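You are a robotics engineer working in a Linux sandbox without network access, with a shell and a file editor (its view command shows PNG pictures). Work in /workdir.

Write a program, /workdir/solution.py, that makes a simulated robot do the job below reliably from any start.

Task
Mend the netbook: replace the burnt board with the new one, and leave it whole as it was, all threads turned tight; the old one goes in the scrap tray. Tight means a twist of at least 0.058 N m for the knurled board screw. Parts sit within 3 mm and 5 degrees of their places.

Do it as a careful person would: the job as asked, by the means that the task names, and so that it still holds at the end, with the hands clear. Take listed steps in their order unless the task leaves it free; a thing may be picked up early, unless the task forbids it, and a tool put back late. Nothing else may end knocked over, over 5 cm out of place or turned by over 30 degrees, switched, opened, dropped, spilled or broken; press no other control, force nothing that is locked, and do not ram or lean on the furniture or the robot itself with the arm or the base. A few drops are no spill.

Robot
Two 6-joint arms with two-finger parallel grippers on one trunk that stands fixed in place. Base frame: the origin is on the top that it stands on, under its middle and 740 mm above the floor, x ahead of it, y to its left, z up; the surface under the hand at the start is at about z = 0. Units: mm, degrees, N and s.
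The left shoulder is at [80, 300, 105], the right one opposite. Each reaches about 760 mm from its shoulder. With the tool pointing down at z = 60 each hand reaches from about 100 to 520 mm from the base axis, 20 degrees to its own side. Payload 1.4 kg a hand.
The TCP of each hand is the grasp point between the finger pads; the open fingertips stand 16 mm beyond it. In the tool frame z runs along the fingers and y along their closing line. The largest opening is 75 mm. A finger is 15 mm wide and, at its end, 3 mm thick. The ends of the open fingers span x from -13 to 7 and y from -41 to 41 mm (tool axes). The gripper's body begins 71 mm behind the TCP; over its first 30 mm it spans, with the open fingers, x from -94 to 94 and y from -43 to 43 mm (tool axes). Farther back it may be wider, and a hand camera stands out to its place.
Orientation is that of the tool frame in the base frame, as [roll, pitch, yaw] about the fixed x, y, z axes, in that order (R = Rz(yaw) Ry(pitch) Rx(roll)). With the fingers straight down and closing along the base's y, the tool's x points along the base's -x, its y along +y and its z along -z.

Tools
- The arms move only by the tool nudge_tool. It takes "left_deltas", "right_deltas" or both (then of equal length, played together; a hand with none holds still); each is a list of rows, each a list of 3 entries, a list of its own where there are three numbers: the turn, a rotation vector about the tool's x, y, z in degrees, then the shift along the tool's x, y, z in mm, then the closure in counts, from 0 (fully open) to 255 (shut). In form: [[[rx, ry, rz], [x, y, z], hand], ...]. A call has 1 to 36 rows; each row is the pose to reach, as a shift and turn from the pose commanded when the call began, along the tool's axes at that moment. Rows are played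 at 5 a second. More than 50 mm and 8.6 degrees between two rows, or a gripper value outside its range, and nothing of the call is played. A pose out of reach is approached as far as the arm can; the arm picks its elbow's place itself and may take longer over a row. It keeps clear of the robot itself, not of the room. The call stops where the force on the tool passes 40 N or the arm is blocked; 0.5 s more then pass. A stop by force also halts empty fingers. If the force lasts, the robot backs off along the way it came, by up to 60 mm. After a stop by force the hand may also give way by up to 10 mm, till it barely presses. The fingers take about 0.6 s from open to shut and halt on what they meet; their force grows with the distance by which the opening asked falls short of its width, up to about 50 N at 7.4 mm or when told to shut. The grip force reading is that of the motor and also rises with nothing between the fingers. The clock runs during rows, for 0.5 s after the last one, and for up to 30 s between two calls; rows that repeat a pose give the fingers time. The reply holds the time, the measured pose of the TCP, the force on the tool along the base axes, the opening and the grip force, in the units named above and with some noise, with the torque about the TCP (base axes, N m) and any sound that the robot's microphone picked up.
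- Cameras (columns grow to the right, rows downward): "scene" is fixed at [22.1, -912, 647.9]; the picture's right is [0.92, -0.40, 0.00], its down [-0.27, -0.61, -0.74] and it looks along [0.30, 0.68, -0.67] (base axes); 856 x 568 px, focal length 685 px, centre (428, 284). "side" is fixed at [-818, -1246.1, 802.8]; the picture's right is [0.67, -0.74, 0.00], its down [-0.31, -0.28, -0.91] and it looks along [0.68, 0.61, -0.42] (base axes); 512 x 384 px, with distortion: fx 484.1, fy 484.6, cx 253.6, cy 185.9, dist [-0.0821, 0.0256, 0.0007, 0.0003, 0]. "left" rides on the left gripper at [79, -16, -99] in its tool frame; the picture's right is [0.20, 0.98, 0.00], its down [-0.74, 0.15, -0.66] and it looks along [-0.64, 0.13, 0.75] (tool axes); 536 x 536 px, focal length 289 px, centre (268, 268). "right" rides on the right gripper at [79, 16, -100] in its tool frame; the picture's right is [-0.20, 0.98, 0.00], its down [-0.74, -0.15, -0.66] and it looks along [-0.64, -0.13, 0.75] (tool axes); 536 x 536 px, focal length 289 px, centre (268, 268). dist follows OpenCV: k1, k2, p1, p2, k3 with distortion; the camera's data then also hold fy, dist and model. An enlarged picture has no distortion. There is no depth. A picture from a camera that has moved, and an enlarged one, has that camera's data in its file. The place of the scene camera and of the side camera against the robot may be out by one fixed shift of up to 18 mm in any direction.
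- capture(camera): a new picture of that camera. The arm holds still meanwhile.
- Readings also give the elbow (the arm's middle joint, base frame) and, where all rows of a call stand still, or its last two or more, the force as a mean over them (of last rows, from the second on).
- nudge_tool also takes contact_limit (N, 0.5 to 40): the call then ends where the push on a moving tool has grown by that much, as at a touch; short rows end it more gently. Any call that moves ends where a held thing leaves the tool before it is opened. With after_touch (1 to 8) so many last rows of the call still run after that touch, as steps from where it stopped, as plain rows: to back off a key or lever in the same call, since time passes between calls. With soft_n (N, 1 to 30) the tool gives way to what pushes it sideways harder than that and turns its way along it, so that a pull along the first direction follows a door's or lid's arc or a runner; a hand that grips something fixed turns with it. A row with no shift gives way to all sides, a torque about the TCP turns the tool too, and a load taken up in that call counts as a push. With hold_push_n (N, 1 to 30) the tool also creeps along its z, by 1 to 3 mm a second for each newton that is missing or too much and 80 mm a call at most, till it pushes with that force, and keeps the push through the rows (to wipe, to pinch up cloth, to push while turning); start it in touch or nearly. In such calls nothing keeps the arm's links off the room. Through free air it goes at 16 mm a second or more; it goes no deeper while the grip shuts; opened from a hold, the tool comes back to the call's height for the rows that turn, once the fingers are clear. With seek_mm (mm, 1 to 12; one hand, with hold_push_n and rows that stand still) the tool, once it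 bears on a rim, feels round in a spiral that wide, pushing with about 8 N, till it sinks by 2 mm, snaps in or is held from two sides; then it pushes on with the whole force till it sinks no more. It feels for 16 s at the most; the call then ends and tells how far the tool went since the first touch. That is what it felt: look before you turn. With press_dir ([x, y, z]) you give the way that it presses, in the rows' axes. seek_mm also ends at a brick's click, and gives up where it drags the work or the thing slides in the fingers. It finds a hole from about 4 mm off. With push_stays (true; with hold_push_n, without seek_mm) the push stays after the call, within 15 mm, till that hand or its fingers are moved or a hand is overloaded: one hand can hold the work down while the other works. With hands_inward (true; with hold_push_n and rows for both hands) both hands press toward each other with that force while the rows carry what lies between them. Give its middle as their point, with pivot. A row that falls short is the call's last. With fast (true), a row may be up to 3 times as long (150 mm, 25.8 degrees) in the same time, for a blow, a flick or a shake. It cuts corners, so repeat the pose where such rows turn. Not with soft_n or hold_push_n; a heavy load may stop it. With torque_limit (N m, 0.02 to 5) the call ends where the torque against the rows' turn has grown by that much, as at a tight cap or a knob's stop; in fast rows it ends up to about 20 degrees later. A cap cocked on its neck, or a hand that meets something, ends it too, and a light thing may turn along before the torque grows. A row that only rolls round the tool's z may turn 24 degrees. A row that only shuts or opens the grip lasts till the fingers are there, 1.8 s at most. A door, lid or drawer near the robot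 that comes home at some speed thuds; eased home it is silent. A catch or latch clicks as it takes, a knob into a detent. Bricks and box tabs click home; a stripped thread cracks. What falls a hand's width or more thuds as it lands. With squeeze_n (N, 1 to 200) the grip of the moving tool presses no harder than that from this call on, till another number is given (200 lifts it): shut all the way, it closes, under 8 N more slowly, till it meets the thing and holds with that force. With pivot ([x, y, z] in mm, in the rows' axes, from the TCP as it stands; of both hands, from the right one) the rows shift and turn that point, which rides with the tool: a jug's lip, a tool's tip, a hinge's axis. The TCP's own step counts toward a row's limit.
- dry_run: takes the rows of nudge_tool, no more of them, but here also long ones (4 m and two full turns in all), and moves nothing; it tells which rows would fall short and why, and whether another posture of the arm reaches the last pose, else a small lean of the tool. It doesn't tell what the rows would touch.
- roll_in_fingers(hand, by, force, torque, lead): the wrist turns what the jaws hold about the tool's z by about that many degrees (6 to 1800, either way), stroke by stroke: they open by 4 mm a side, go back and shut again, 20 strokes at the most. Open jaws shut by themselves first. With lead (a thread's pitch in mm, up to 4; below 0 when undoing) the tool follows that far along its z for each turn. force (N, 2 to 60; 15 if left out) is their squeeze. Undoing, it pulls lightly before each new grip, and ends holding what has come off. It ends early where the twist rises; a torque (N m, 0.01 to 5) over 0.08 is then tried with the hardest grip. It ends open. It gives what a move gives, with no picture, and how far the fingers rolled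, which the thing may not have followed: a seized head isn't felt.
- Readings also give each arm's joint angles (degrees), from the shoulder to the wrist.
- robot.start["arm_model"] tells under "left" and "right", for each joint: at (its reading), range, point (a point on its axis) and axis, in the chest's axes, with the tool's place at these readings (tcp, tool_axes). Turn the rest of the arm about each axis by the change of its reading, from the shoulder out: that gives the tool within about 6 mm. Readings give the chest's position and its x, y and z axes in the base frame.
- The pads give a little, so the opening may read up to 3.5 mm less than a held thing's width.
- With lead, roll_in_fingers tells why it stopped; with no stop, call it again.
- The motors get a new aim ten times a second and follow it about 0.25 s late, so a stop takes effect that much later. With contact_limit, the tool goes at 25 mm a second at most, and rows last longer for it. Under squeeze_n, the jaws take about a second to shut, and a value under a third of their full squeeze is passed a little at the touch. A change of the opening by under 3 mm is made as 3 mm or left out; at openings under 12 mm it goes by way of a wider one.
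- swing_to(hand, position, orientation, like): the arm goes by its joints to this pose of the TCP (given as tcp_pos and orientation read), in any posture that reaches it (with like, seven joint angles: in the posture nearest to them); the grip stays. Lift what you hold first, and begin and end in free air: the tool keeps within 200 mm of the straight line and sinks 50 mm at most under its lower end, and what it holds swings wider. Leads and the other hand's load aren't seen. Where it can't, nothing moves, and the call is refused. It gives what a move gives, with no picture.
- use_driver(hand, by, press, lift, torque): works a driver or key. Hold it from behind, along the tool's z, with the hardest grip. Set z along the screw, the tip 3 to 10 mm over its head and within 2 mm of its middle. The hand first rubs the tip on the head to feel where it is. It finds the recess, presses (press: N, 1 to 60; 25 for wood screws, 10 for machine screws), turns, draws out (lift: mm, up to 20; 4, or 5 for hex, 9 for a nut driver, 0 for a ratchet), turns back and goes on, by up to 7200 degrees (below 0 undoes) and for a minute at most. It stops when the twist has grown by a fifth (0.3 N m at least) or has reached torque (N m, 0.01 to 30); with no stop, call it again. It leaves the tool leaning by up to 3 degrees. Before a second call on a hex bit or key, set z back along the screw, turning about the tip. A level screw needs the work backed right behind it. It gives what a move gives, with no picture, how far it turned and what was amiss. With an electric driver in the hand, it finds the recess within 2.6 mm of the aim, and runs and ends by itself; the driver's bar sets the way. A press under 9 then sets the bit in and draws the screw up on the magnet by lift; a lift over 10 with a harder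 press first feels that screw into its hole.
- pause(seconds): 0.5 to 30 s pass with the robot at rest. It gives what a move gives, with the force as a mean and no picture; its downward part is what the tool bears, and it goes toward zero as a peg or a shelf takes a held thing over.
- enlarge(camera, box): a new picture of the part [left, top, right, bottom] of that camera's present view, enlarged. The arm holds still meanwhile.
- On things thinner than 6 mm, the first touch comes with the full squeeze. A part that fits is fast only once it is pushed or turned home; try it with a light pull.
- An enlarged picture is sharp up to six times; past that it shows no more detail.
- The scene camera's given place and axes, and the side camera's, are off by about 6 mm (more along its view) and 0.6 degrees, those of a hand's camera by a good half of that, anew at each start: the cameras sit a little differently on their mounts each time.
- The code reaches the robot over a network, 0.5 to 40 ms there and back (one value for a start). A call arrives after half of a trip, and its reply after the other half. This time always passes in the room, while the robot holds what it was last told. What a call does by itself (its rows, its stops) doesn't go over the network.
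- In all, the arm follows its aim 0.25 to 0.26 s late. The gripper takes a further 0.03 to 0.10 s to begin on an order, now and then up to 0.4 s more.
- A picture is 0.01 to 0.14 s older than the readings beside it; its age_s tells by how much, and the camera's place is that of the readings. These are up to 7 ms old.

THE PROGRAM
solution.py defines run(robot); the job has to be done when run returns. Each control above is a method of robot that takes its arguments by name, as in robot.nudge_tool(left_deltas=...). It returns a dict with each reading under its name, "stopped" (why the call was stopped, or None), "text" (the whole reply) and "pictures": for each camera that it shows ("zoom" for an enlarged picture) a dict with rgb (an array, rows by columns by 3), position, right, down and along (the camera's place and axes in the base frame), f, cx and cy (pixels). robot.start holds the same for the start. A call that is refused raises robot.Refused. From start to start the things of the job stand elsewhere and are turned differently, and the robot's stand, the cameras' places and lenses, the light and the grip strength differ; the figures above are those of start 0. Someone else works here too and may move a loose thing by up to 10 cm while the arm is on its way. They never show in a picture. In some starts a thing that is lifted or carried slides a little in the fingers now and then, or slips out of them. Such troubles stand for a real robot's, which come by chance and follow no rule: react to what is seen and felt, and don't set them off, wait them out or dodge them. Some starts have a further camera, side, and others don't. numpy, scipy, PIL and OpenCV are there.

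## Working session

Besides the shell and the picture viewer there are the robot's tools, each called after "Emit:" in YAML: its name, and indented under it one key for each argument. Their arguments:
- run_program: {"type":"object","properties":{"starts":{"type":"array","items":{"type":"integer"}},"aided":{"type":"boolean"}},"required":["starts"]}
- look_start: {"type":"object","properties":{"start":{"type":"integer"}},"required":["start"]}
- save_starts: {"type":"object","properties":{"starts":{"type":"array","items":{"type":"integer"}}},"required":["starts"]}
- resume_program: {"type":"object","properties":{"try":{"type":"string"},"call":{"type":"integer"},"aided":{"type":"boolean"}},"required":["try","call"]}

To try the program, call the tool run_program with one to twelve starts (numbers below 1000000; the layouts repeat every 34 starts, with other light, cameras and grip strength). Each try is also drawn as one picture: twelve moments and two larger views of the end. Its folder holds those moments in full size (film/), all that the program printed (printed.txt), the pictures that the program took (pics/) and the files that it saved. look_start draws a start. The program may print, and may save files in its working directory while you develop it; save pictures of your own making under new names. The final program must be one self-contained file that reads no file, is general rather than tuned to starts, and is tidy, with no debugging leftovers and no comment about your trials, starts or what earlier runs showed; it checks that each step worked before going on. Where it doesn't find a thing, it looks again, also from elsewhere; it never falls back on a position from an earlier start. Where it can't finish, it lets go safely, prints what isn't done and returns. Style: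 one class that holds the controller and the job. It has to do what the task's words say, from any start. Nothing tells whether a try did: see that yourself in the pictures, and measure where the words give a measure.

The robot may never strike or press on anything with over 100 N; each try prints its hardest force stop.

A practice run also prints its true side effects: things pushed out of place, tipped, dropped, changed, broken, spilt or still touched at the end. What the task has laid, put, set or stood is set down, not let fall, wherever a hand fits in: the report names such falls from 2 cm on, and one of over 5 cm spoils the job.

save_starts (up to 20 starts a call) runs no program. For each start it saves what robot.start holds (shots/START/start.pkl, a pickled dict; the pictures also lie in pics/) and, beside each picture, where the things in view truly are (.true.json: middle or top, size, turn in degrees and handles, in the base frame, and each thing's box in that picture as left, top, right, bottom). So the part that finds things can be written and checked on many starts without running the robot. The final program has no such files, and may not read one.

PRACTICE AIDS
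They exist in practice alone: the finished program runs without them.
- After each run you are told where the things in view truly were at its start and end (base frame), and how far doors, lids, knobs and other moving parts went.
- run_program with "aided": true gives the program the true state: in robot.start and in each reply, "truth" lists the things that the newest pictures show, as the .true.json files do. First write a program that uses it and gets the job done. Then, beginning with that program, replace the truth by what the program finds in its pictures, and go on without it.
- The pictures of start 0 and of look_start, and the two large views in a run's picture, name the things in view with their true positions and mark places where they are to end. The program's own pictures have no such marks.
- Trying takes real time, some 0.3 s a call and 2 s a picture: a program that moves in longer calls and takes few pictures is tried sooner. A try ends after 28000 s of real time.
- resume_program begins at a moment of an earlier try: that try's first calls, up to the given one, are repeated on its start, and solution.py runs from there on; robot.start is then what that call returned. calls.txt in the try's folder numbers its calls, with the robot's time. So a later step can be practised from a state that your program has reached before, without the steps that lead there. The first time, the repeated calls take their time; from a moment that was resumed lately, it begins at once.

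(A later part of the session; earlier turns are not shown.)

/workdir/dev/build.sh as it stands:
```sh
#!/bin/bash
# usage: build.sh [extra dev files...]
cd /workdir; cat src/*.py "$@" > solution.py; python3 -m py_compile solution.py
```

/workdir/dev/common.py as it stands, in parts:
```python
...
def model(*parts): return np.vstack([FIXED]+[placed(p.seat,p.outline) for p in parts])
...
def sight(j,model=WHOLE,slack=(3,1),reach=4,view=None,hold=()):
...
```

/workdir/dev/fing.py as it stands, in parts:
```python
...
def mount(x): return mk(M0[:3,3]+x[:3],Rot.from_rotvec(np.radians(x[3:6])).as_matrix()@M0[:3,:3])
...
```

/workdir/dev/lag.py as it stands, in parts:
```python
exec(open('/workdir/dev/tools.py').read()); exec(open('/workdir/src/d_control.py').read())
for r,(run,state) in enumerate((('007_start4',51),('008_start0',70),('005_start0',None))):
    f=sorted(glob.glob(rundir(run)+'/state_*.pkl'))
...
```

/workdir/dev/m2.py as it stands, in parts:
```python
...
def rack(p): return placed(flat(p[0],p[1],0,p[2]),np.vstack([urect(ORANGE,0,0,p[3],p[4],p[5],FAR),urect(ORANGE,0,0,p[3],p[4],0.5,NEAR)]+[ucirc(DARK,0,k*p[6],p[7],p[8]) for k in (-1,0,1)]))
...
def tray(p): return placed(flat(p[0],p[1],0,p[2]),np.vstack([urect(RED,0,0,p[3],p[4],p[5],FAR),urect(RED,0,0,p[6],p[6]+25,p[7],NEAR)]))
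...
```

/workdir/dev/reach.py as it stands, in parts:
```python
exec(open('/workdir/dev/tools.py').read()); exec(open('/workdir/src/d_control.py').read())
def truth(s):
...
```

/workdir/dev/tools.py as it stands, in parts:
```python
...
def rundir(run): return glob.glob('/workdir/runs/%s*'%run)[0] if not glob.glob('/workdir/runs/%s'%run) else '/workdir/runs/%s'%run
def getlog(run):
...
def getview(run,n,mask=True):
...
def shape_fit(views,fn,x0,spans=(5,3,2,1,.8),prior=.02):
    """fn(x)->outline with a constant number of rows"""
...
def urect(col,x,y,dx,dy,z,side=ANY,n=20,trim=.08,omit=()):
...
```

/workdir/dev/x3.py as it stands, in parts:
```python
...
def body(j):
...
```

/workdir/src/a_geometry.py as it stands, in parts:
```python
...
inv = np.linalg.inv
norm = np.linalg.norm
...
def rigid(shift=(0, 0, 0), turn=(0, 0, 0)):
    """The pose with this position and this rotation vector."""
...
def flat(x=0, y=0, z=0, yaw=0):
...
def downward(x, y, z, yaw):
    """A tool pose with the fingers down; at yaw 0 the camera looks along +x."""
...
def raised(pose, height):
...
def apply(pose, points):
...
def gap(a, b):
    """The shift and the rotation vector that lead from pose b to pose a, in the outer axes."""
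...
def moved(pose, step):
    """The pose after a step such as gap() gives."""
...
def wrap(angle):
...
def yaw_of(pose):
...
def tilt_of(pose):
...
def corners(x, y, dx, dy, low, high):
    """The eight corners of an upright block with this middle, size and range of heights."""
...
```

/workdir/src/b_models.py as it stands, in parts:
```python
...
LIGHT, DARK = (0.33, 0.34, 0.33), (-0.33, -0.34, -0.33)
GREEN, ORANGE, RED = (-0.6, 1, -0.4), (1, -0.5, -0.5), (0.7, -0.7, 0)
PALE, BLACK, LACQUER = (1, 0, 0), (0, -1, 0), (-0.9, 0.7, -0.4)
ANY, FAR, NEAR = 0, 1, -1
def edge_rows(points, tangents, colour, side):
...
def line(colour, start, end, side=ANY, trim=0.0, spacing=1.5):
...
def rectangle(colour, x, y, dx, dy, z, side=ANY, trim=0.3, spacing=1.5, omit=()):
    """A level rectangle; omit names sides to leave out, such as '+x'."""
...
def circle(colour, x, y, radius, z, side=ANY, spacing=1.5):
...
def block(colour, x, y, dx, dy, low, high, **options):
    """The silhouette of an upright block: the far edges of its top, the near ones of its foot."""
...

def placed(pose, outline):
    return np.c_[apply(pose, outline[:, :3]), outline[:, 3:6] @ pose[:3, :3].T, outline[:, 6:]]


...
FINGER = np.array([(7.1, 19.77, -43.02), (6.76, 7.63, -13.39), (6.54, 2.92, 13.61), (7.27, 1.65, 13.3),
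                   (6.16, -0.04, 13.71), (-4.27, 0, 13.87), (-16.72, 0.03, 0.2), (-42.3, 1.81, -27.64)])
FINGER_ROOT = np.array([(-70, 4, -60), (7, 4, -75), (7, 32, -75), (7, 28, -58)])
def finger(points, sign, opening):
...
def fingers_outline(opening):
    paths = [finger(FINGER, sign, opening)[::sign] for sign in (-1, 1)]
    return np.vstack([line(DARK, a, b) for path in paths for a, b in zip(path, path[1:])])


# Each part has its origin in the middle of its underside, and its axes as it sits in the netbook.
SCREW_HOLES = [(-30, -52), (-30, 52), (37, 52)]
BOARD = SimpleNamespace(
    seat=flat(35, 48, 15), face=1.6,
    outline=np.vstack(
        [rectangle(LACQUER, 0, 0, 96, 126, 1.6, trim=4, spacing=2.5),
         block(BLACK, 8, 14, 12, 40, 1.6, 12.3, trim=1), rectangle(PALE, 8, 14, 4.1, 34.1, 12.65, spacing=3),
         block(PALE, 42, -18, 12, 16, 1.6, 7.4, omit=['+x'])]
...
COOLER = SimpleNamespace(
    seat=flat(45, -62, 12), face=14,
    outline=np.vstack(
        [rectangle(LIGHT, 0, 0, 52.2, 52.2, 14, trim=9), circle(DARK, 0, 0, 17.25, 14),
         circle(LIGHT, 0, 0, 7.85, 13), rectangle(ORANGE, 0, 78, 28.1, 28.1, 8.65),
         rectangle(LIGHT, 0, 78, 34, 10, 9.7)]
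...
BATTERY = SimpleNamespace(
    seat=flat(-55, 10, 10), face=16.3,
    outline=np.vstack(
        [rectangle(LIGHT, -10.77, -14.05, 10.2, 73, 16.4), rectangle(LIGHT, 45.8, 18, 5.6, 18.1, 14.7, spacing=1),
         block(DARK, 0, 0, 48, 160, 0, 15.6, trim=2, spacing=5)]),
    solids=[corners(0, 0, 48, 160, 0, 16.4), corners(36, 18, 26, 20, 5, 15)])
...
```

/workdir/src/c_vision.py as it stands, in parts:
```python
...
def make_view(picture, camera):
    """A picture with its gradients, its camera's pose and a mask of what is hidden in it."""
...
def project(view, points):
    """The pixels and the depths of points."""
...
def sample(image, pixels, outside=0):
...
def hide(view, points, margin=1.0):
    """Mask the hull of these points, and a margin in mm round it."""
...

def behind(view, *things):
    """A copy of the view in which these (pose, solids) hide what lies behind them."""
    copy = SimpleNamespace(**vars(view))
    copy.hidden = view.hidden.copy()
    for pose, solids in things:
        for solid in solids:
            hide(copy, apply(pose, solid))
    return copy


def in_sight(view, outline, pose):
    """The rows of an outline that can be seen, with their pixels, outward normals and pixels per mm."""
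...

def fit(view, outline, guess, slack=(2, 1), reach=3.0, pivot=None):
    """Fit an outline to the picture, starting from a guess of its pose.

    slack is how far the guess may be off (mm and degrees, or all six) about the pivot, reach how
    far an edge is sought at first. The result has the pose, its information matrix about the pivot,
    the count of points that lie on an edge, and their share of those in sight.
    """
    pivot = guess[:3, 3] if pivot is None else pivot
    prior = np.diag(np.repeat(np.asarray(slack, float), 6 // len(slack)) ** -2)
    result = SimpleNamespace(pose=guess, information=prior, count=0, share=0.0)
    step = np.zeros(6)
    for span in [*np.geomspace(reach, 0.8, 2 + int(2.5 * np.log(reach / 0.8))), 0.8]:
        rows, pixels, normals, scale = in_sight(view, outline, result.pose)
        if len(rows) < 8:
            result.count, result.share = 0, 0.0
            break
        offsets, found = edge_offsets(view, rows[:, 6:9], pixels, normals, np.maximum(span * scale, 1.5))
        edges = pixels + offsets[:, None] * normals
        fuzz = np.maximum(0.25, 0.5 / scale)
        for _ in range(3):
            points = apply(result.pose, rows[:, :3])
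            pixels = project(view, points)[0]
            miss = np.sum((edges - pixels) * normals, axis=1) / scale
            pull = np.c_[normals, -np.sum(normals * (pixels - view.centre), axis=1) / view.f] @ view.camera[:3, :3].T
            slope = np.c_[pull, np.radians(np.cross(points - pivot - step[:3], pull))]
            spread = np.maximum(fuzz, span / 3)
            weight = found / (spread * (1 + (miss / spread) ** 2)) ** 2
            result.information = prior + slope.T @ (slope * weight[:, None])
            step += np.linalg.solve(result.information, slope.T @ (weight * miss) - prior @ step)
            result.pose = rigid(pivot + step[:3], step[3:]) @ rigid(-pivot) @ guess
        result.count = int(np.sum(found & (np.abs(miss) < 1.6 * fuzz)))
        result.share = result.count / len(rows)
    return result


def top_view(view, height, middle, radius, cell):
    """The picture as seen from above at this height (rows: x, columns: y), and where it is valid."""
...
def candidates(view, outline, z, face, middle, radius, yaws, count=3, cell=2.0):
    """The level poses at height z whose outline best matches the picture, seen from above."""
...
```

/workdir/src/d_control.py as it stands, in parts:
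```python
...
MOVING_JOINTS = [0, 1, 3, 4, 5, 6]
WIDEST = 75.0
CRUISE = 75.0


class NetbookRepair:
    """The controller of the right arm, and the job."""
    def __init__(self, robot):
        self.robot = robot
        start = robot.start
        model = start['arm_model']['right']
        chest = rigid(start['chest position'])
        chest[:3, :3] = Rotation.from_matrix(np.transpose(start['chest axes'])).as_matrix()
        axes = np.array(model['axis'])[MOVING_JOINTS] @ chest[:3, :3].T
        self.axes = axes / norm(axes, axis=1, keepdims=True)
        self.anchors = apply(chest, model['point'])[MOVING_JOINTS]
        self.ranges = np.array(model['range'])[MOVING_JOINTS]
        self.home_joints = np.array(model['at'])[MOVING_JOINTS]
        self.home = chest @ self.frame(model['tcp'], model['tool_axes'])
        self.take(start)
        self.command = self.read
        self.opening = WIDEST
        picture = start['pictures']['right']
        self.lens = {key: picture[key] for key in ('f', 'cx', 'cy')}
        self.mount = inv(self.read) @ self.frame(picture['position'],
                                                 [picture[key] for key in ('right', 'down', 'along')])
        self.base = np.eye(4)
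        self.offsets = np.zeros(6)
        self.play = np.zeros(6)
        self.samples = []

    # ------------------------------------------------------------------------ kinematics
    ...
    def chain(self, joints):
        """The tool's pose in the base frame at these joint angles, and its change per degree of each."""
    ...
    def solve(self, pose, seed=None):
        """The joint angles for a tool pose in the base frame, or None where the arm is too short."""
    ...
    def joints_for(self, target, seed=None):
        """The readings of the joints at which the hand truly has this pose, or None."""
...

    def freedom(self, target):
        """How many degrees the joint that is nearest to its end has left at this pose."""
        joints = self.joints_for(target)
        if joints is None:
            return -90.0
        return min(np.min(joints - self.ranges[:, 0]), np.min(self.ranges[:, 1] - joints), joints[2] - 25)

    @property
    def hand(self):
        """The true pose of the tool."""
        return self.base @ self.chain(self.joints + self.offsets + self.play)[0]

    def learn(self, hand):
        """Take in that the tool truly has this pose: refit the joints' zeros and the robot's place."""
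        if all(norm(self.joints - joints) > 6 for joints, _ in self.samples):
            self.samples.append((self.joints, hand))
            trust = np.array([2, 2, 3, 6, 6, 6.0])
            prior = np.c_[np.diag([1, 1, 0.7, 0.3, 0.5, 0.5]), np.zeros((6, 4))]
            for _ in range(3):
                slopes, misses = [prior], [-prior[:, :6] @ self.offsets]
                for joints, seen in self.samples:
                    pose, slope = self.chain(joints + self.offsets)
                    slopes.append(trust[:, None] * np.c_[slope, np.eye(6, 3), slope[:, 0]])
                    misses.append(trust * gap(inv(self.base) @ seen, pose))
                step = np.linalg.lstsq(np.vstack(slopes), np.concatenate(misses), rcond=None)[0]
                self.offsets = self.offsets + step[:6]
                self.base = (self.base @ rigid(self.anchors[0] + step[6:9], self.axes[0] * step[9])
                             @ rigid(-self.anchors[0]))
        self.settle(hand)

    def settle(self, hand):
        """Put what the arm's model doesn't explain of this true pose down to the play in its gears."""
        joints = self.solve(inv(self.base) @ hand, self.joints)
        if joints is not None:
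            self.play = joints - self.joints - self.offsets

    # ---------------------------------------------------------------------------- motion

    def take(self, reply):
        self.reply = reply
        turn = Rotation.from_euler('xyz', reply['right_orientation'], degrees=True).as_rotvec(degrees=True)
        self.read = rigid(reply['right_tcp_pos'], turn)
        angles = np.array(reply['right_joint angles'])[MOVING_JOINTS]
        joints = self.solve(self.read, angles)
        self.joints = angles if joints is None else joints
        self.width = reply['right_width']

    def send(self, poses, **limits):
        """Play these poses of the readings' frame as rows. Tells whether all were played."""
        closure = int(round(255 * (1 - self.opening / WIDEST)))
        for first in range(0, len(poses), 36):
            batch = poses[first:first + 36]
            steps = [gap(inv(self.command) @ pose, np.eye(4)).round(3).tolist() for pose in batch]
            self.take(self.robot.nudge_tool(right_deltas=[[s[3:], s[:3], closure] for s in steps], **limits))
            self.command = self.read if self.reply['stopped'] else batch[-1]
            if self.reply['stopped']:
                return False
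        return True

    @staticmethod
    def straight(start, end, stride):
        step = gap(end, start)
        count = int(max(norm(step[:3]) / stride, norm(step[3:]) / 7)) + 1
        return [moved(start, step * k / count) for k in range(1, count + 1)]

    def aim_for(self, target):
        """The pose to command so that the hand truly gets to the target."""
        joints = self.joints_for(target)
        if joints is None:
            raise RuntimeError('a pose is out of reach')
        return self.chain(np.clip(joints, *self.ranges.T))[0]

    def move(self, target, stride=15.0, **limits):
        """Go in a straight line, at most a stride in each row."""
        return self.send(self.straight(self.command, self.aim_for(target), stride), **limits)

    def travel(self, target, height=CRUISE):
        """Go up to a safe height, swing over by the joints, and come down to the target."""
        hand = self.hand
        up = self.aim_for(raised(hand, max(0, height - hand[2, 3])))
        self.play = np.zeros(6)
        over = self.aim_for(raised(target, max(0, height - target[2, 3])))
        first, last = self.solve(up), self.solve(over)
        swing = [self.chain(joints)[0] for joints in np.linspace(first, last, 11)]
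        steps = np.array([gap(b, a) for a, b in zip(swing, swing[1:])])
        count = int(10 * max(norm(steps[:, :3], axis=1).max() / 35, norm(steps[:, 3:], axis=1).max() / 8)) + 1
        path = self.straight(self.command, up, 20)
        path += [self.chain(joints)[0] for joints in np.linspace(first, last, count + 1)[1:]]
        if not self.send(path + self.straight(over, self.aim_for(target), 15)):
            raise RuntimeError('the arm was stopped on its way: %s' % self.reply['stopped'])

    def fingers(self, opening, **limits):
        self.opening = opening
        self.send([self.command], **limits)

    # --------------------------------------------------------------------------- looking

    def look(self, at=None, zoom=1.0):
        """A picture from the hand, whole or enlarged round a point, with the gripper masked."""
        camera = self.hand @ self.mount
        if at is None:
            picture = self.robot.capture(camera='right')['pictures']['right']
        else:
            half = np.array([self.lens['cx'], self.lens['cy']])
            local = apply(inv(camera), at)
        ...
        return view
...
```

View /workdir/view/m1.jpg

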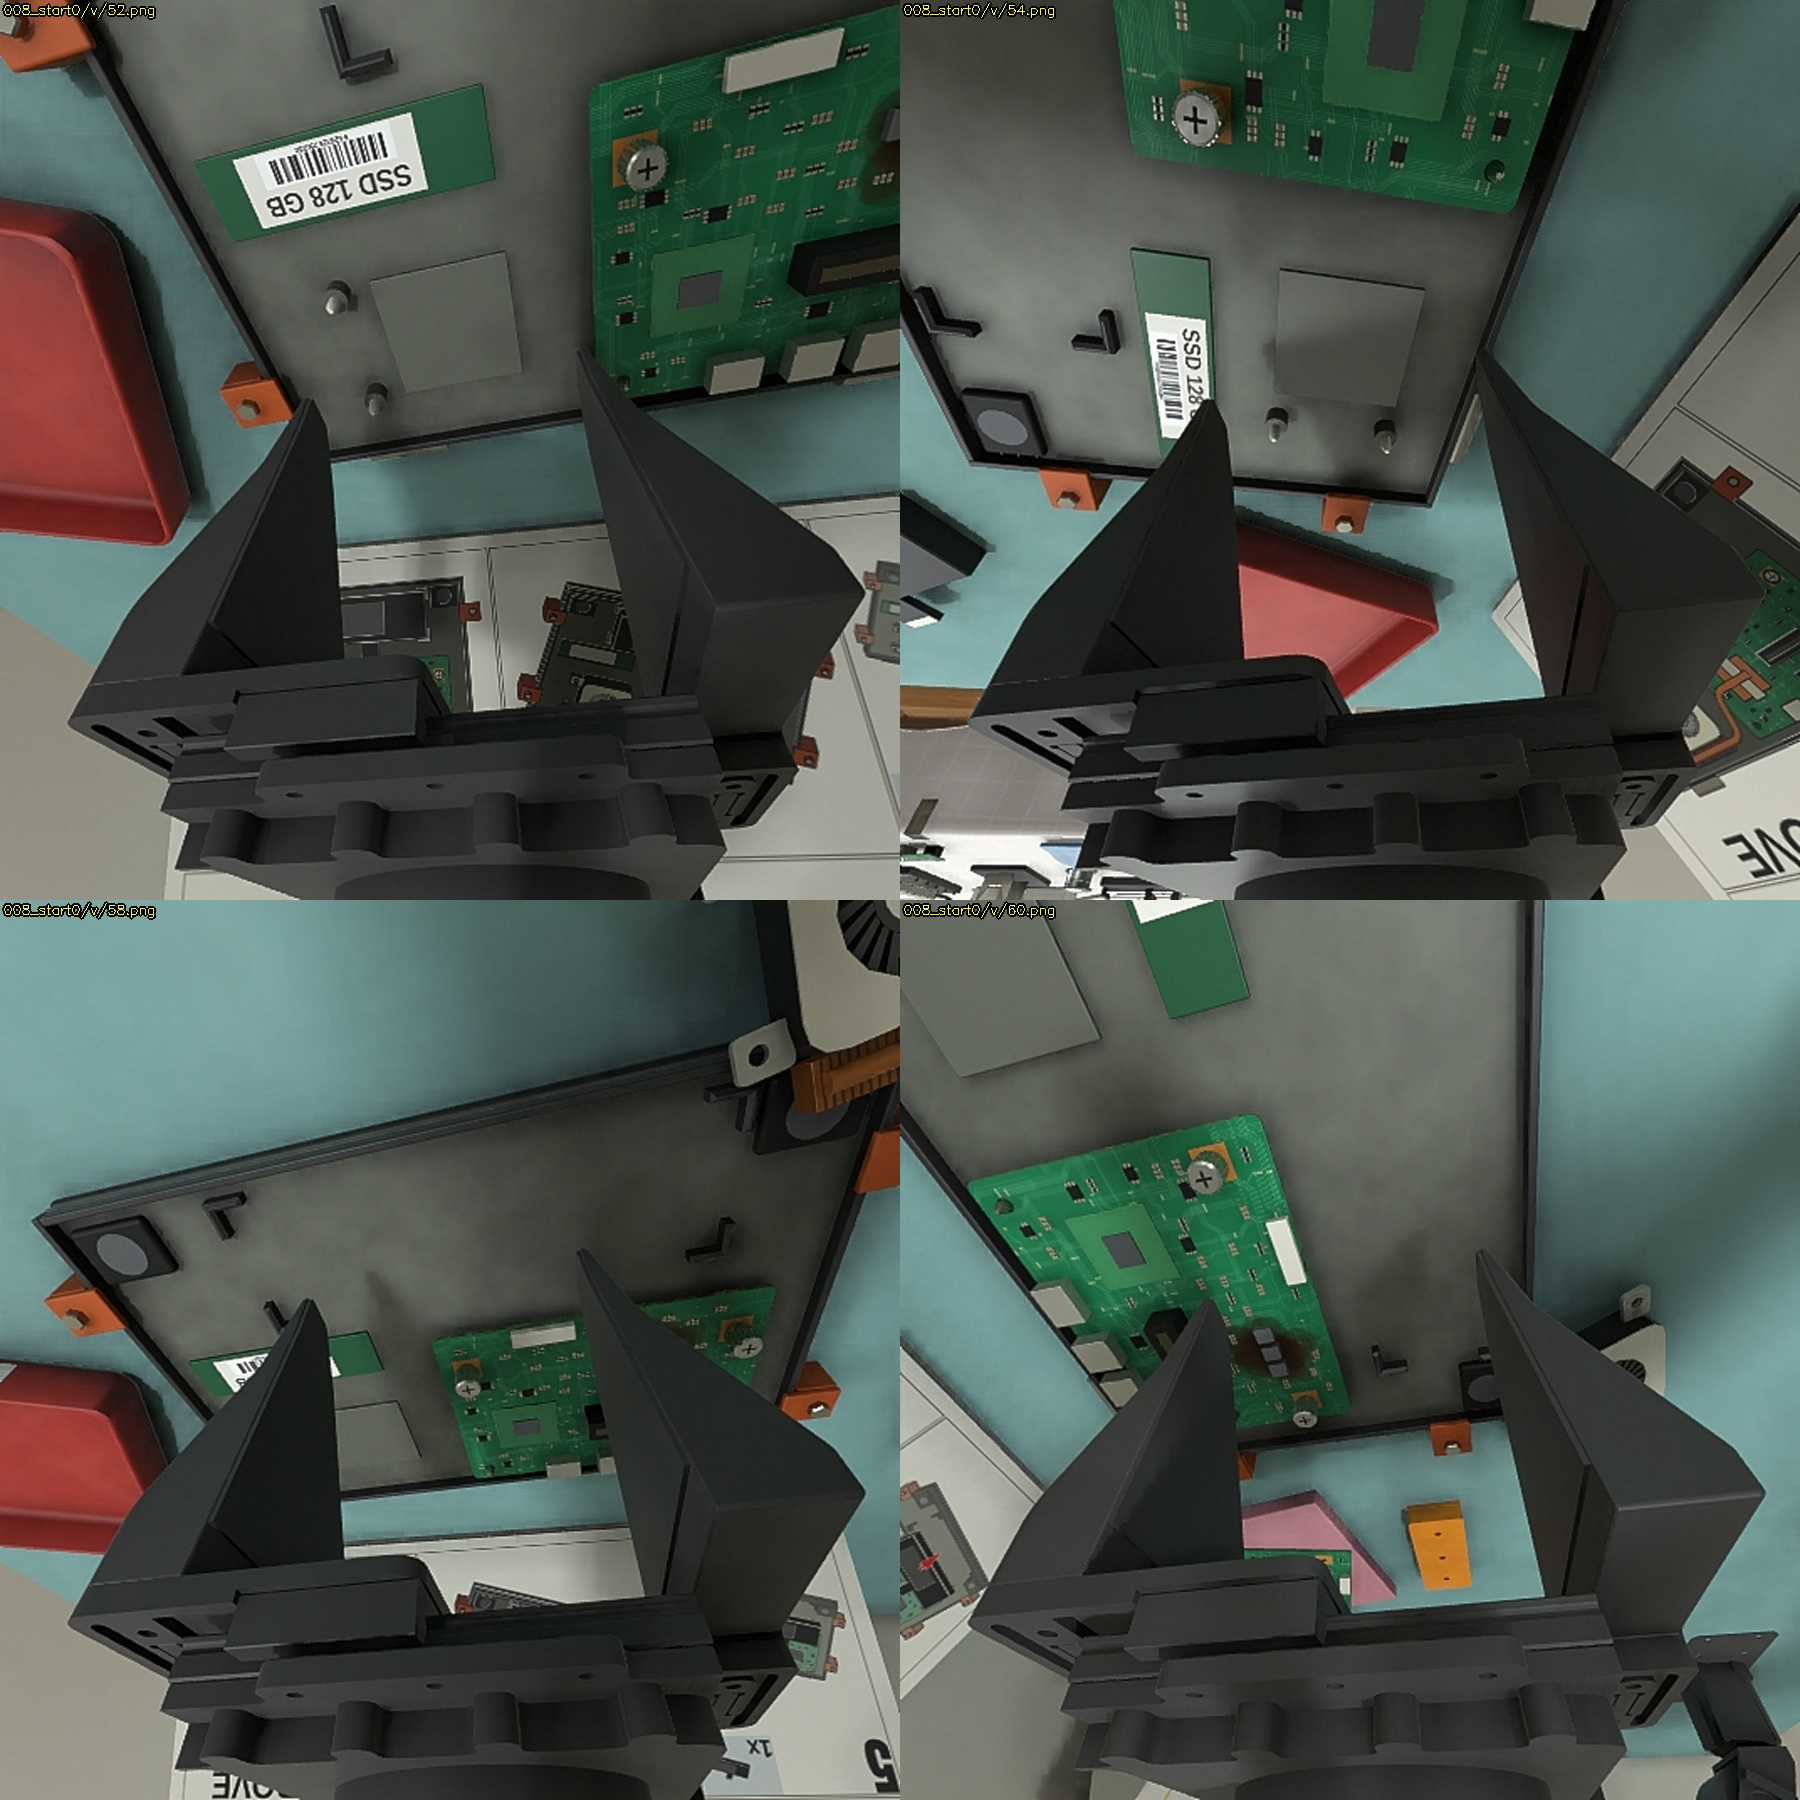

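```bash
cd /workdir; cat > dev/m3.py <<'EOF'
exec(open('/workdir/dev/tools.py').read()); exec(open('/workdir/dev/common.py').read())
V=[]
def add(run,n,parts):
    v=getview(run,n); M=model(*parts)
    for k in range(2):
        f=fit(v,M,np.eye(4),(10,4),8 if k==0 else 2,v.hand[:3,3]); v.camera=inv(f.pose)@v.camera
    v.M=M; v.parts=parts
    if f.count>280: V.append(v)
for n in (6,8,10,12,14,16,21): add('008_start0',n,(BOARD,COOLER,BATTERY))
for n in (6,8,10,12): add('007_start4',n,(BOARD,COOLER,BATTERY))
for n in (34,39): add('008_start0',n,(BOARD,COOLER))
for n in (52,54,56,58,60,62,64): add('008_start0',n,(BOARD,))
for n in (221,226,262): add('013_start0',n,(BOARD,))
print(len(V))
def guides(p):
    cx,cy,a,b,t,L,z0,z1=p; O=[]
    for i in (-1,1):
        for k in (-1,1):
            ring=np.array([(a,b),(a,b-L),(a+t,b-L),(a+t,b+t),(a-L,b+t),(a-L,b),(a,b)])*(i,k)+(cx,cy)
            ring=ring[::i*k]
            for s,e in zip(ring,ring[1:]):
                if norm(e-s)<5: continue
                for z,side in ((z1,FAR),(z0,NEAR)):
                    O.append(edge_rows(np.c_[np.linspace(s,e,7)[2:-2],[z]*3],np.r_[e-s,0]/norm(e-s),DARK,side))
    return np.vstack(O)
for it in range(3):
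    W=[behind(v,*[(p.seat,p.solids) for p in v.parts]) for v in V]; E=[]
    for name,fn,x0 in (('floor far',lambda p:urect(LIGHT,*p,FAR,60,.02),(0,0,175,255,10)),('floor near',lambda p:urect(LIGHT,*p,NEAR,60,.02),(0,0,175,255,16)),
        ('outer far',lambda p:urect(DARK,*p,FAR,60,.02),(0,0,180,260,16)),('outer near',lambda p:urect(DARK,*p,NEAR,60,.02),(0,0,180,260,0)),('guides',guides,(-55,10,24.5,80.5,2.5,10,10,16))):
        x,n,r=shape_fit([w for w in W if name!='guides' or len(w.parts)<3],fn,x0,(2,1.5,1,.8)); print(name,x,n,round(r,3))
        if 'far' in name: E.append(fn(x))
    for v in V:
        f=fit(v,np.vstack([v.M]+E),np.eye(4),(10,4),1.5,v.hand[:3,3]); v.camera=inv(f.pose)@v.camera
pickle.dump([(v.rgb,v.camera) for v in V],open('/tmp/V.pkl','wb'))
EOF
python3 dev/m3.py; python3 - <<'EOF'
import cv2,numpy as np
a=[cv2.imread('/workdir/runs/013_start0/v/%d.png'%n)[150:420,130:400] for n in (250,241,280)]
cv2.imwrite('/workdir/view/m1.jpg',cv2.resize(np.hstack(a),None,fx=2,fy=2,interpolation=cv2.INTER_CUBIC))
EOF
```

```text
22
floor far [  1.02   0.03 175.87 255.89  10.45] 1694 0.097
floor near [  0.52   0.   174.74 255.    16.17] 43 0.05
outer far [  0.96   1.22 181.73 259.4   15.5 ] 1972 0.099
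outer near [ -0.05  -0.   180.03 260.    -0.01] 57 0.021
guides [-54.79  10.01  24.41  80.41   3.51   9.88  10.61  13.91] 192 0.096
floor far [  1.05   0.03 175.82 255.87  10.47] 1698 0.072
floor near [  0.51   0.   174.74 255.    16.16] 43 0.043
outer far [  0.95   1.22 181.67 259.34  15.54] 1983 0.076
outer near [ -0.04   0.   180.02 260.    -0.01] 57 0.02Traceback (most recent call last):
  File "/workdir/dev/m3.py", line 30, in <module>
    x,n,r=shape_fit([w for w in W if name!='guides' or len(w.parts)<3],fn,x0,(2,1.5,1,.8)); print(name,x,n,round(r,3))
          ~~~~~~~~~^^^^^^^^^^^^^^^^^^^^^^^^^^^^^^^^^^^^^^^^^^^^^^^^^^^^^^^^^^^^^^^^^^^^^^^
  File "<string>", line 39, in shape_fit
    return func(*args, **kwargs)
    result = trf(vector_fun.fun, vector_fun.jac, x0, f0, J0, lb, ub, ftol, xtol,
                 gtol, max_nfev, x_scale, loss_function, tr_solver,
                 tr_options.copy(), verbose, callback=callback_wrapped)
    return trf_no_bounds(
        fun, jac, x0, f0, J0, ftol, xtol, gtol, max_nfev, x_scale,
        loss_function, tr_solver, tr_options, verbose, callback=callback)
    f_new = fun(x_new)
    self._update_fun()
    ~~~~~~~~~~~~~~~~^^
    self.f = self.fun_wrapped(xp_copy(self.x))
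             ~~~~~~~~~~~~~~~~^^^^^^^^^^^^^^^^^
    return np.atleast_1d(self.fun(x))
                         ~~~~~~~~^^^
    return self.f(x, *self.args, **self.kwargs)
           ~~~~~~^^^^^^^^^^^^^^^^^^^^^^^^^^^^^^
  File "<string>", line 38, in res
  File "/workdir/dev/m3.py", line 25, in guides
    return np.vstack(O)
           ~~~~~~~~~^^^
    return _nx.concatenate(arrs, 0, dtype=dtype, casting=casting)
           ~~~~~~~~~~~~~~~^^^^^^^^^^^^^^^^^^^^^^^^^^^^^^^^^^^^^^^
ValueError: need at least one array to concatenate
```

View /workdir/view/m1.jpg

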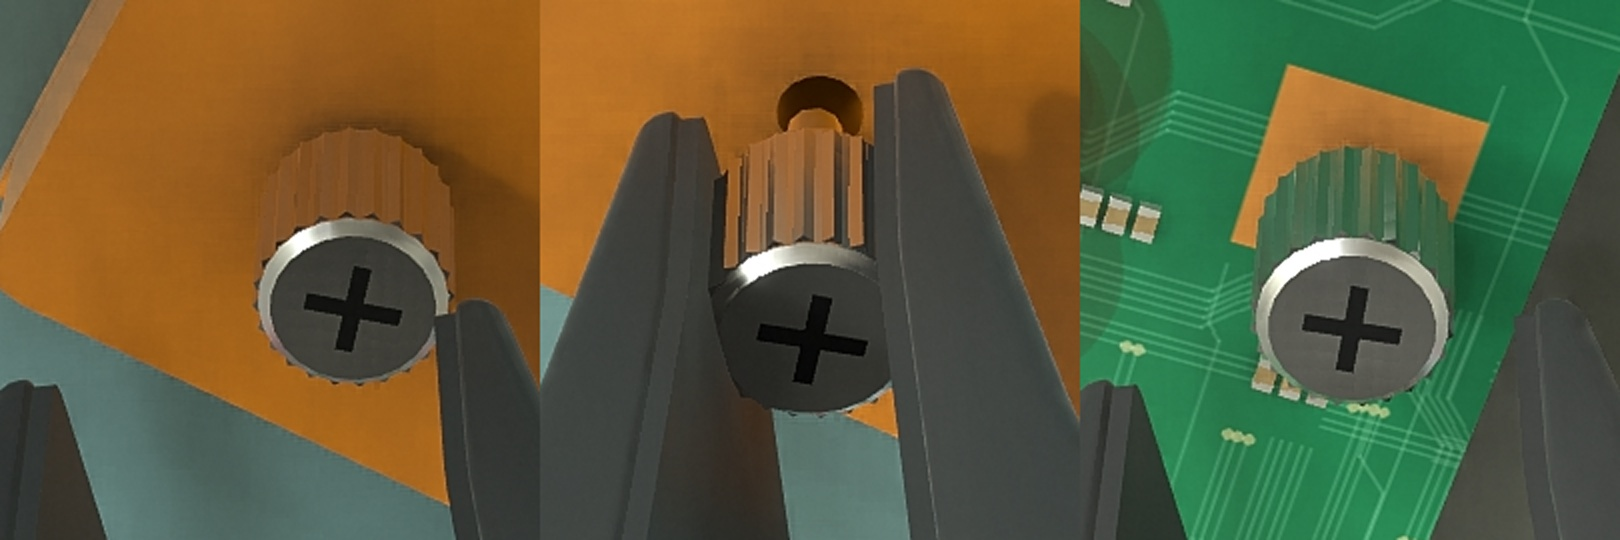

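```bash
cd /workdir; cat > dev/stiff.py <<'EOF'
exec(open('/workdir/dev/tools.py').read()); exec(open('/workdir/src/d_control.py').read())
for run,lo,hi in (('007_start4',0,47),('006_start4',0,99),('008_start0',0,28),('009_start0',0,999),('012_start0',0,999),('013_start0',0,999)):
    f=sorted(glob.glob(rundir(run)+'/state_*.pkl'))
    j=NetbookRepair.__new__(NetbookRepair); vars(j).update(pickle.load(open(f[0],'rb')))
    D=[]
    for n,e in getlog(run).items():
        if e['name']!='nudge_tool' or not lo<=n<=hi: continue
        if e['reply']['stopped']: break
        w=e['args']['right_deltas'][-1]; j.take(e['reply']); q=j.joints.copy()
        qc=j.solve(e['cmd']@rigid(w[1],w[0]),q)
        if qc is None: continue
        S=j.chain(q)[1]; r=e['reply']
        tau=np.degrees(S[:3].T@r['right_contact_force'])/1000+S[3:].T@r['right_moment']
        D.append(np.r_[np.radians(q-qc),tau])
    D=np.array(D); print(run,len(D))
    for k in range(6):
        a,b=np.polyfit(D[:,k],D[:,6+k],1); print('   K %.1f off %.2f res %.3f  tau sd %.2f lag sd %.2f mean %.2f'%(a,b,np.std(D[:,6+k]-a*D[:,k]),D[:,6+k].std(),np.degrees(D[:,k].std()),np.degrees(D[:,k].mean())))
EOF
python3 dev/stiff.py
```

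```text
007_start4 24
   K 9.2 off -0.03 res 0.171  tau sd 0.17 lag sd 0.14 mean 0.05
   K 53.9 off 0.05 res 0.467  tau sd 0.54 lag sd 0.29 mean -0.10
   K -84.8 off -0.15 res 1.085  tau sd 1.24 lag sd 0.40 mean -0.01
   K 53.4 off 0.01 res 0.841  tau sd 0.88 lag sd 0.29 mean 0.06
   K 23.4 off -0.00 res 0.111  tau sd 0.13 lag sd 0.15 mean -0.11
   K -1.7 off 0.04 res 0.122  tau sd 0.12 lag sd 0.26 mean 0.04
006_start4 13
   K 9.1 off -0.12 res 0.197  tau sd 0.20 lag sd 0.17 mean 0.08
   K -92.2 off -0.20 res 0.501  tau sd 0.63 lag sd 0.24 mean -0.07
   K 143.9 off -0.25 res 1.187  tau sd 1.44 lag sd 0.32 mean 0.05
   K 22.2 off 0.15 res 1.012  tau sd 1.25 lag sd 1.90 mean -0.57
   K -3.9 off 0.02 res 0.121  tau sd 0.12 lag sd 0.12 mean 0.03
   K -5.4 off -0.01 res 0.142  tau sd 0.15 lag sd 0.33 mean -0.06
008_start0 16
   K 17.3 off -0.09 res 0.181  tau sd 0.19 lag sd 0.16 mean -0.06
   K 3.7 off 0.05 res 0.441  tau sd 0.44 lag sd 0.18 mean -0.06
   K 158.8 off 0.09 res 0.826  tau sd 1.00 lag sd 0.20 mean -0.04
   K -9.9 off 0.01 res 0.505  tau sd 0.51 lag sd 0.20 mean 0.15
   K -3.1 off 0.08 res 0.129  tau sd 0.13 lag sd 0.20 mean 0.02
   K 3.0 off -0.01 res 0.091  tau sd 0.09 lag sd 0.25 mean -0.15
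009_start0 65
   K -13.1 off 0.11 res 0.230  tau sd 0.23 lag sd 0.09 mean -0.10
   K -30.6 off -0.24 res 0.497  tau sd 0.50 lag sd 0.16 mean 0.14
   K 91.5 off -0.38 res 1.187  tau sd 1.22 lag sd 0.18 mean -0.11
   K -3.3 off -0.26 res 0.778  tau sd 0.78 lag sd 0.17 mean -0.08
   K 1.8 off -0.07 res 0.108  tau sd 0.11 lag sd 0.30 mean 0.08
   K -2.9 off 0.03 res 0.114  tau sd 0.12 lag sd 0.35 mean 0.49
012_start0 61
   K 3.6 off 0.16 res 0.332  tau sd 0.33 lag sd 0.10 mean 0.12
   K -38.0 off 0.21 res 0.293  tau sd 0.31 lag sd 0.17 mean 0.24
   K 163.3 off -0.21 res 1.106  tau sd 1.24 lag sd 0.20 mean 0.14
   K -17.9 off 0.09 res 0.909  tau sd 0.91 lag sd 0.20 mean -0.14
   K 18.1 off -0.11 res 0.094  tau sd 0.13 lag sd 0.27 mean 0.16
   K 2.1 off -0.02 res 0.114  tau sd 0.12 lag sd 0.57 mean 0.03
013_start0 38
   K 12.9 off 0.02 res 0.180  tau sd 0.18 lag sd 0.10 mean -0.11
   K 159.7 off -0.93 res 0.629  tau sd 0.87 lag sd 0.21 mean 0.23
   K 72.2 off -0.27 res 1.131  tau sd 1.16 lag sd 0.22 mean -0.10
   K -10.9 off -0.13 res 0.686  tau sd 0.69 lag sd 0.26 mean -0.07
   K 4.1 off -0.04 res 0.088  tau sd 0.09 lag sd 0.16 mean 0.63
   K 5.1 off -0.02 res 0.048  tau sd 0.05 lag sd 0.23 mean 0.24
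```

```bash
cd /workdir; python3 - <<'EOF'
import pickle,numpy as np
np.set_printoptions(precision=2,suppress=True,linewidth=200)
D=[]
for s in range(40):
    if s==8: continue
    d=pickle.load(open('shots/%d/start.pkl'%s,'rb')); D.append(np.r_[d['right_tcp_pos'],d['right_contact_force'],d['right_moment'],d['right_width']])
D=np.array(D); print(D.mean(0),D.std(0),D.min(0),D.max(0),sep='\n')
EOF
```

```text
[ 398.4  -297.71  130.84   -0.44    0.25   -0.04    0.01    0.     -0.     74.99]
[0.92 0.2  0.42 0.83 0.46 0.55 0.02 0.02 0.02 0.07]
[ 396.6  -298.1   129.4    -1.9    -0.7    -1.     -0.04   -0.03   -0.04   74.9 ]
[ 399.7  -297.3   131.7     2.3     1.2     1.6     0.05    0.04    0.05   75.1 ]
```

```bash
cd /workdir; cp -r src dev/src_old; python3 - <<'EOF'
s=open('src/b_models.py').read()
s=s[:s.index('# Each part has its origin')]
s=s.replace('''def placed(pose, outline):''','''def path(colour, points, **options):
    return np.vstack([line(colour, a, b, **options) for a, b in zip(points, points[1:])])


def placed(pose, outline):''')
s=s.replace('''    paths = [finger(FINGER, sign, opening)[::sign] for sign in (-1, 1)]
    return np.vstack([line(DARK, a, b) for path in paths for a, b in zip(path, path[1:])])
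''','''    return np.vstack([path(DARK, finger(FINGER, sign, opening)[::sign]) for sign in (-1, 1)])


def pinch(x, y, z, yaw, lean=0):
    """The tool's pose with its fingertips at this point; a lean lowers the camera's side."""
    return (downward(x, y, z + 4 * abs(np.sin(np.radians(lean))), yaw) @ rigid(turn=(0, -lean, 0))
            @ rigid((-0.7, 0, -14.6)))
''')
s+='''# ------------------------------------------------------------------------------------ things
# A thing has its origin in the middle of its underside, a screw in the middle of its head's top.
# face: the height of most of its outline. solids: blocks that enclose it. seat: its pose in the
# netbook. grips: places and yaws of the fingertips, and the width there. push: the force that seats it.

SCREW_HOLES = [(-30, 52, 1.6), (37, 52, 1.6), (-30, -52, 1.6)]
RACK_HOLES = [(0, y, 12) for y in (-30, 0, 30)]
HEAD, SHANK, PITCH, TURNS, TIGHT = 11.7, 6.0, 0.5, 6.0, 0.058

BOARD = dict(
    seat=flat(35, 48, 15), face=1.6, push=6,
    grips=[(8, 3, 3.6, -90, 12), (8, 3, 3.6, 90, 12), (8, 14, 3.6, 0, 40), (8, 14, 3.6, 180, 40)],
    outline=np.vstack(
        [rectangle(LACQUER, 0, 0, 96, 126, 1.6, trim=4, spacing=2.5),
         block(BLACK, 8, 14, 12, 40, 1.6, 12.3, trim=1), rectangle(PALE, 8, 14, 4.1, 34.1, 12.65, spacing=3),
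         block(PALE, 42, -18, 12, 16, 1.6, 7.4, omit=['+x'])]
        + [block(PALE, 41, y, 14, 14, 1.6, 7.9, omit=['+x']) for y in (6, 26)]
        + [rectangle(PALE, -24.5, y, 6.9, 6.6, 4.4) for y in (11.9, 20.9, 29.9)]
        + [rectangle(ORANGE, x, y, 11.2, 11.2, 1.7) for x, y, _ in SCREW_HOLES]),
    solids=[corners(0, 0, 96, 126, 0, 1.6), corners(8, 14, 12, 40, 0, 12.6), corners(41, 4, 14, 60, 0, 8)])
COOLER = dict(
    seat=flat(45, -62, 12), face=14, push=26, grips=[(1, 0, 3.5, 0, 52), (1, 0, 3.5, 180, 52)],
    outline=np.vstack(
        [rectangle(LIGHT, 0, 0, 52.2, 52.2, 14, trim=9), circle(DARK, 0, 0, 17.25, 14),
         circle(LIGHT, 0, 0, 7.85, 13), rectangle(ORANGE, 0, 78, 28.1, 28.1, 8.65),
         rectangle(LIGHT, 0, 78, 34, 10, 9.7)]
        + [rectangle(LIGHT, x, -33.3, 11.2, 10.4, 7.05, trim=2.5, omit=['+y']) for x in (-20, 20)]),
    solids=[corners(5, 0, 64, 52, 0, 15), corners(0, -33, 52, 11, 6, 7), corners(0, 78, 34, 28, 6, 13),
            corners(16, 45, 38, 40, 9, 16)])
BATTERY = dict(
    seat=flat(-55, 10, 10), face=16.3, push=26, grips=[(0, -1, 5.5, -90, 48), (0, -9, 5.5, 90, 48)],
    outline=np.vstack(
        [rectangle(LIGHT, -10.77, -14.05, 10.2, 73, 16.4), rectangle(LIGHT, 45.8, 18, 5.6, 18.1, 14.7, spacing=1),
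         block(DARK, 0, 0, 48, 160, 0, 15.6, trim=2, spacing=5)]),
    solids=[corners(0, 0, 48, 160, 0, 16.4), corners(36, 18, 26, 20, 5, 15)])
SCREW = dict(
    face=0, solids=[corners(0, 0, 10, 10, -HEAD, 0)],
    outline=np.vstack([placed(flat(yaw=yaw), path(DARK, [(0.5, -0.5, 0), (2.5, -0.5, 0), (2.5, 0.5, 0), (0.5, 0.5, 0)],
                                                  trim=0.15, spacing=0.25)) for yaw in (0, 90, 180, 270)]))
RACK = dict(
    face=10, solids=[corners(0, 0, 32, 90, 0, 12)],
    outline=np.vstack([block(ORANGE, 0, 0, 32.2, 90.2, 0, 12, trim=4)]
                      + [circle(DARK, x, y, 1.95, z) for x, y, z in RACK_HOLES]))
TRAY = dict(
    face=16, solids=[corners(0, 0, 141, 167, 0, 26)],
    outline=np.vstack([rectangle(RED, 0, 0, 140.5, 166.8, 24.6, FAR, trim=12, spacing=3),
                       rectangle(RED, 0, 0, 135, 160, 1, NEAR, trim=12, spacing=3)]))
CASE = np.vstack(
    [rectangle(GREEN, -8, -80, 21.9, 79.8, 11.7), rectangle(LIGHT, -7.95, -83.9, 18.1, 50.1, 12.2),
     rectangle(LIGHT, 0, 0, 177.9, 255.9, 10.47, FAR, trim=3, spacing=4)]
    + [circle(LIGHT, -71.9, y, 8, 15.3) for y in (-109.9, 109.9)]
    + [rectangle(ORANGE, x, y, 19.8, 21.9, 18.7, FAR, trim=1.5) for x in (-54.9, 54.9) for y in (-136.7, 136.7)])
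NETBOOK = np.vstack([CASE] + [placed(part['seat'], part['outline']) for part in (BOARD, COOLER, BATTERY)])


def thing(name, model, seated=False):
    return SimpleNamespace(name=name, seated=seated, pose=model['seat'] if seated else None, **model)

'''
open('src/b_models.py','w').write(s)

s=open('src/c_vision.py').read()
s=s.replace("def fit(view, outline, guess, slack=(2, 1), reach=3.0, pivot=None):","def fit(view, outline, guess, slack=(2, 1), reach=3.0, pivot=None, detail=0.8):")
s=s.replace('''    far an edge is sought at first. The result has the pose, its information matrix about the pivot,
    the count of points that lie on an edge, and their share of those in sight.''','''    far an edge is sought at first, and detail how far at last. The result has the pose, the count
    of points that lie on an edge, and their share of those in sight.''')
s=s.replace("[*np.geomspace(reach, 0.8, 2 + int(2.5 * np.log(reach / 0.8))), 0.8]","[*np.geomspace(reach, detail, 2 + int(2.5 * np.log(reach / detail))), detail]")
s=s.replace("fuzz = np.maximum(0.25, 0.5 / scale)","fuzz = np.maximum(detail / 3.2, 0.5 / scale)")
s=s.replace("pose=guess, information=prior, count","pose=guess, count").replace("result.information","information")
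s=s.replace('''def behind(view, *things):
    """A copy of the view in which these (pose, solids) hide what lies behind them."""''','''def behind(view, things):
    """A copy of the view in which these things hide what lies behind them."""''')
s=s.replace('''    for pose, solids in things:
        for solid in solids:
            hide(copy, apply(pose, solid))''','''    for item in things:
        for solid in item.solids:
            hide(copy, apply(item.pose, solid))''')
s=s.rstrip('\n')+'''


def tint(colours):
    """Green against red and against blue, which a shadow hardly changes."""
    levels = np.log(colours + 8)
    return levels[..., 1:2] - levels[..., ::2]


def is_scorched(view, board_pose):
    """Whether a board is brown round its three power chips, or None where they are out of sight."""
    pixels = project(view, apply(board_pose, [(x, y, 1.6) for x in (-33, -16) for y in range(15, 28)]))[0]
    pixels = pixels[sample(view.hidden, pixels, 255) == 0]
    return np.median(tint(sample(view.image, pixels))[:, 0]) < 0.25 if len(pixels) > 15 else None


def find_cross(view, guess, radius):
    """The pose of a screw's head near this one, from the cross in its top, or None."""
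    local = SimpleNamespace(**{**vars(view), 'camera': inv(guess) @ view.camera})
    fits = [fit(local, SCREW['outline'], pose, (0.4, 0.4, 0.4, 1, 1, 10), 0.45, detail=0.25)
            for pose in candidates(local, SCREW['outline'], 0, 0, (0, 0), radius, range(-45, 45, 6), 2, 0.18)]
    best = max(fits, key=lambda found: found.count)
    return guess @ best.pose if best.count > 0.6 * len(SCREW['outline']) else None

'''
open('src/c_vision.py','w').write(s)

s=open('src/d_control.py').read()
s=s[:s.index('    # ---------------------------------------------------------------------------- motion')]
s=s.replace("CRUISE = 75.0\n","CRUISE = 64.0\nSTROKE = 225.0\nMAP_RADIUS, MAP_CELL = 480, 4\n")
s=s.replace('''        self.samples = []
''','''        self.sag = np.zeros(6)
        self.samples = []
        self.sounds = ''
        self.table_tint = None
        self.map_middle = None
        self.bare = np.zeros((2 * MAP_RADIUS // MAP_CELL + 1,) * 2, bool)
        self.battery, self.cooler = thing('battery', BATTERY, True), thing('cooler', COOLER, True)
        self.burnt, self.new = thing('burnt board', BOARD, True), thing('new board', BOARD)
        self.parts = [self.battery, self.cooler, self.burnt, self.new]
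        self.rack, self.tray = thing('screw rack', RACK), thing('scrap tray', TRAY)
        self.screws = [thing('screw %d' % number, SCREW) for number in (1, 2, 3)]
        self.load, self.grip, self.held_width = None, None, 0
''')
s=s.replace('''    def learn(self, hand):''','''    @property
    def shoulder(self):
        return apply(self.base, self.anchors[0])[:2]

    def bearing(self, point):
        x, y = point[:2] - self.shoulder
        return np.degrees(np.arctan2(y, x))

    def learn(self, hand):''')
s+='''    # ---------------------------------------------------------------------------- motion

    def take(self, reply):
        self.reply = reply
        turn = Rotation.from_euler('xyz', reply['right_orientation'], degrees=True).as_rotvec(degrees=True)
        self.read = rigid(reply['right_tcp_pos'], turn)
        angles = np.array(reply['right_joint angles'])[MOVING_JOINTS]
        joints = self.solve(self.read, angles)
        self.joints = angles if joints is None else joints
        self.width = reply['right_width']
        self.upthrust = reply['right_contact_force'][2]

    def send(self, poses, **limits):
        """Play these poses of the readings' frame as rows; a stop or a lost load is an error."""
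        closure = int(round(255 * (1 - self.opening / WIDEST)))
        for first in range(0, len(poses), 36):
            batch = poses[first:first + 36]
            steps = [gap(inv(self.command) @ pose, np.eye(4)).round(3).tolist() for pose in batch]
            self.take(self.robot.nudge_tool(right_deltas=[[s[3:], s[:3], closure] for s in steps], **limits))
            self.sounds += self.reply.get('heard') or ''
            self.command = self.read if self.reply['stopped'] else batch[-1]
            if self.load:
                self.load.pose = self.hand @ self.grip
                if self.width < self.held_width - 3:
                    lost, self.load = self.load, None
                    raise RuntimeError('the %s slipped out of the fingers' % lost.name)
            if self.reply['stopped']:
                raise RuntimeError('the arm %s' % self.reply['stopped'])

    @property
    def lag(self):
        """By how much each joint trails its command."""
        joints = self.solve(self.command, self.joints)
        return self.sag if joints is None else joints - self.joints

    @staticmethod
    def straight(start, end, stride):
        step = gap(end, start)
        count = int(max(norm(step[:3]) / stride, norm(step[3:]) / 7)) + 1
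        return [moved(start, step * k / count) for k in range(1, count + 1)]

    def aim_for(self, target, lead=0):
        """The pose to command so that the hand truly gets to the target."""
        joints = self.joints_for(target)
        if joints is None:
            raise RuntimeError('a pose is out of reach')
        return self.chain(np.clip(joints + self.sag + lead, *self.ranges.T))[0]

    def move(self, target, stride=10.0):
        """Go in a straight line, at most a stride in each row."""
        self.send(self.straight(self.command, self.aim_for(target), stride))

    def creep(self, target):
        """Make a small correction, leading each joint by what its friction holds it back."""
        needed = self.solve(self.aim_for(target), self.joints) - self.sag - self.joints
        drag = self.lag - self.sag
        lead = np.where(drag * needed > 0, drag, -0.5 * drag) * (np.abs(needed) > 0.03)
        self.send(self.straight(self.command, self.aim_for(target, np.clip(lead, -1.5, 1.5)), 12))

    def drawn_in(self, joints):
        """The commanded pose at these joints, pulled back until the hand is clear of the leaflet."""
        pose = self.chain(joints)[0]
        wrist = apply(self.base @ pose @ inv(self.home), self.anchors[5])[:2] - self.shoulder
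        excess = max(0, 1 - (75 - self.shoulder[0]) / max(wrist[0], 1))
        return inv(self.base) @ flat(*-excess * wrist) @ self.base @ pose

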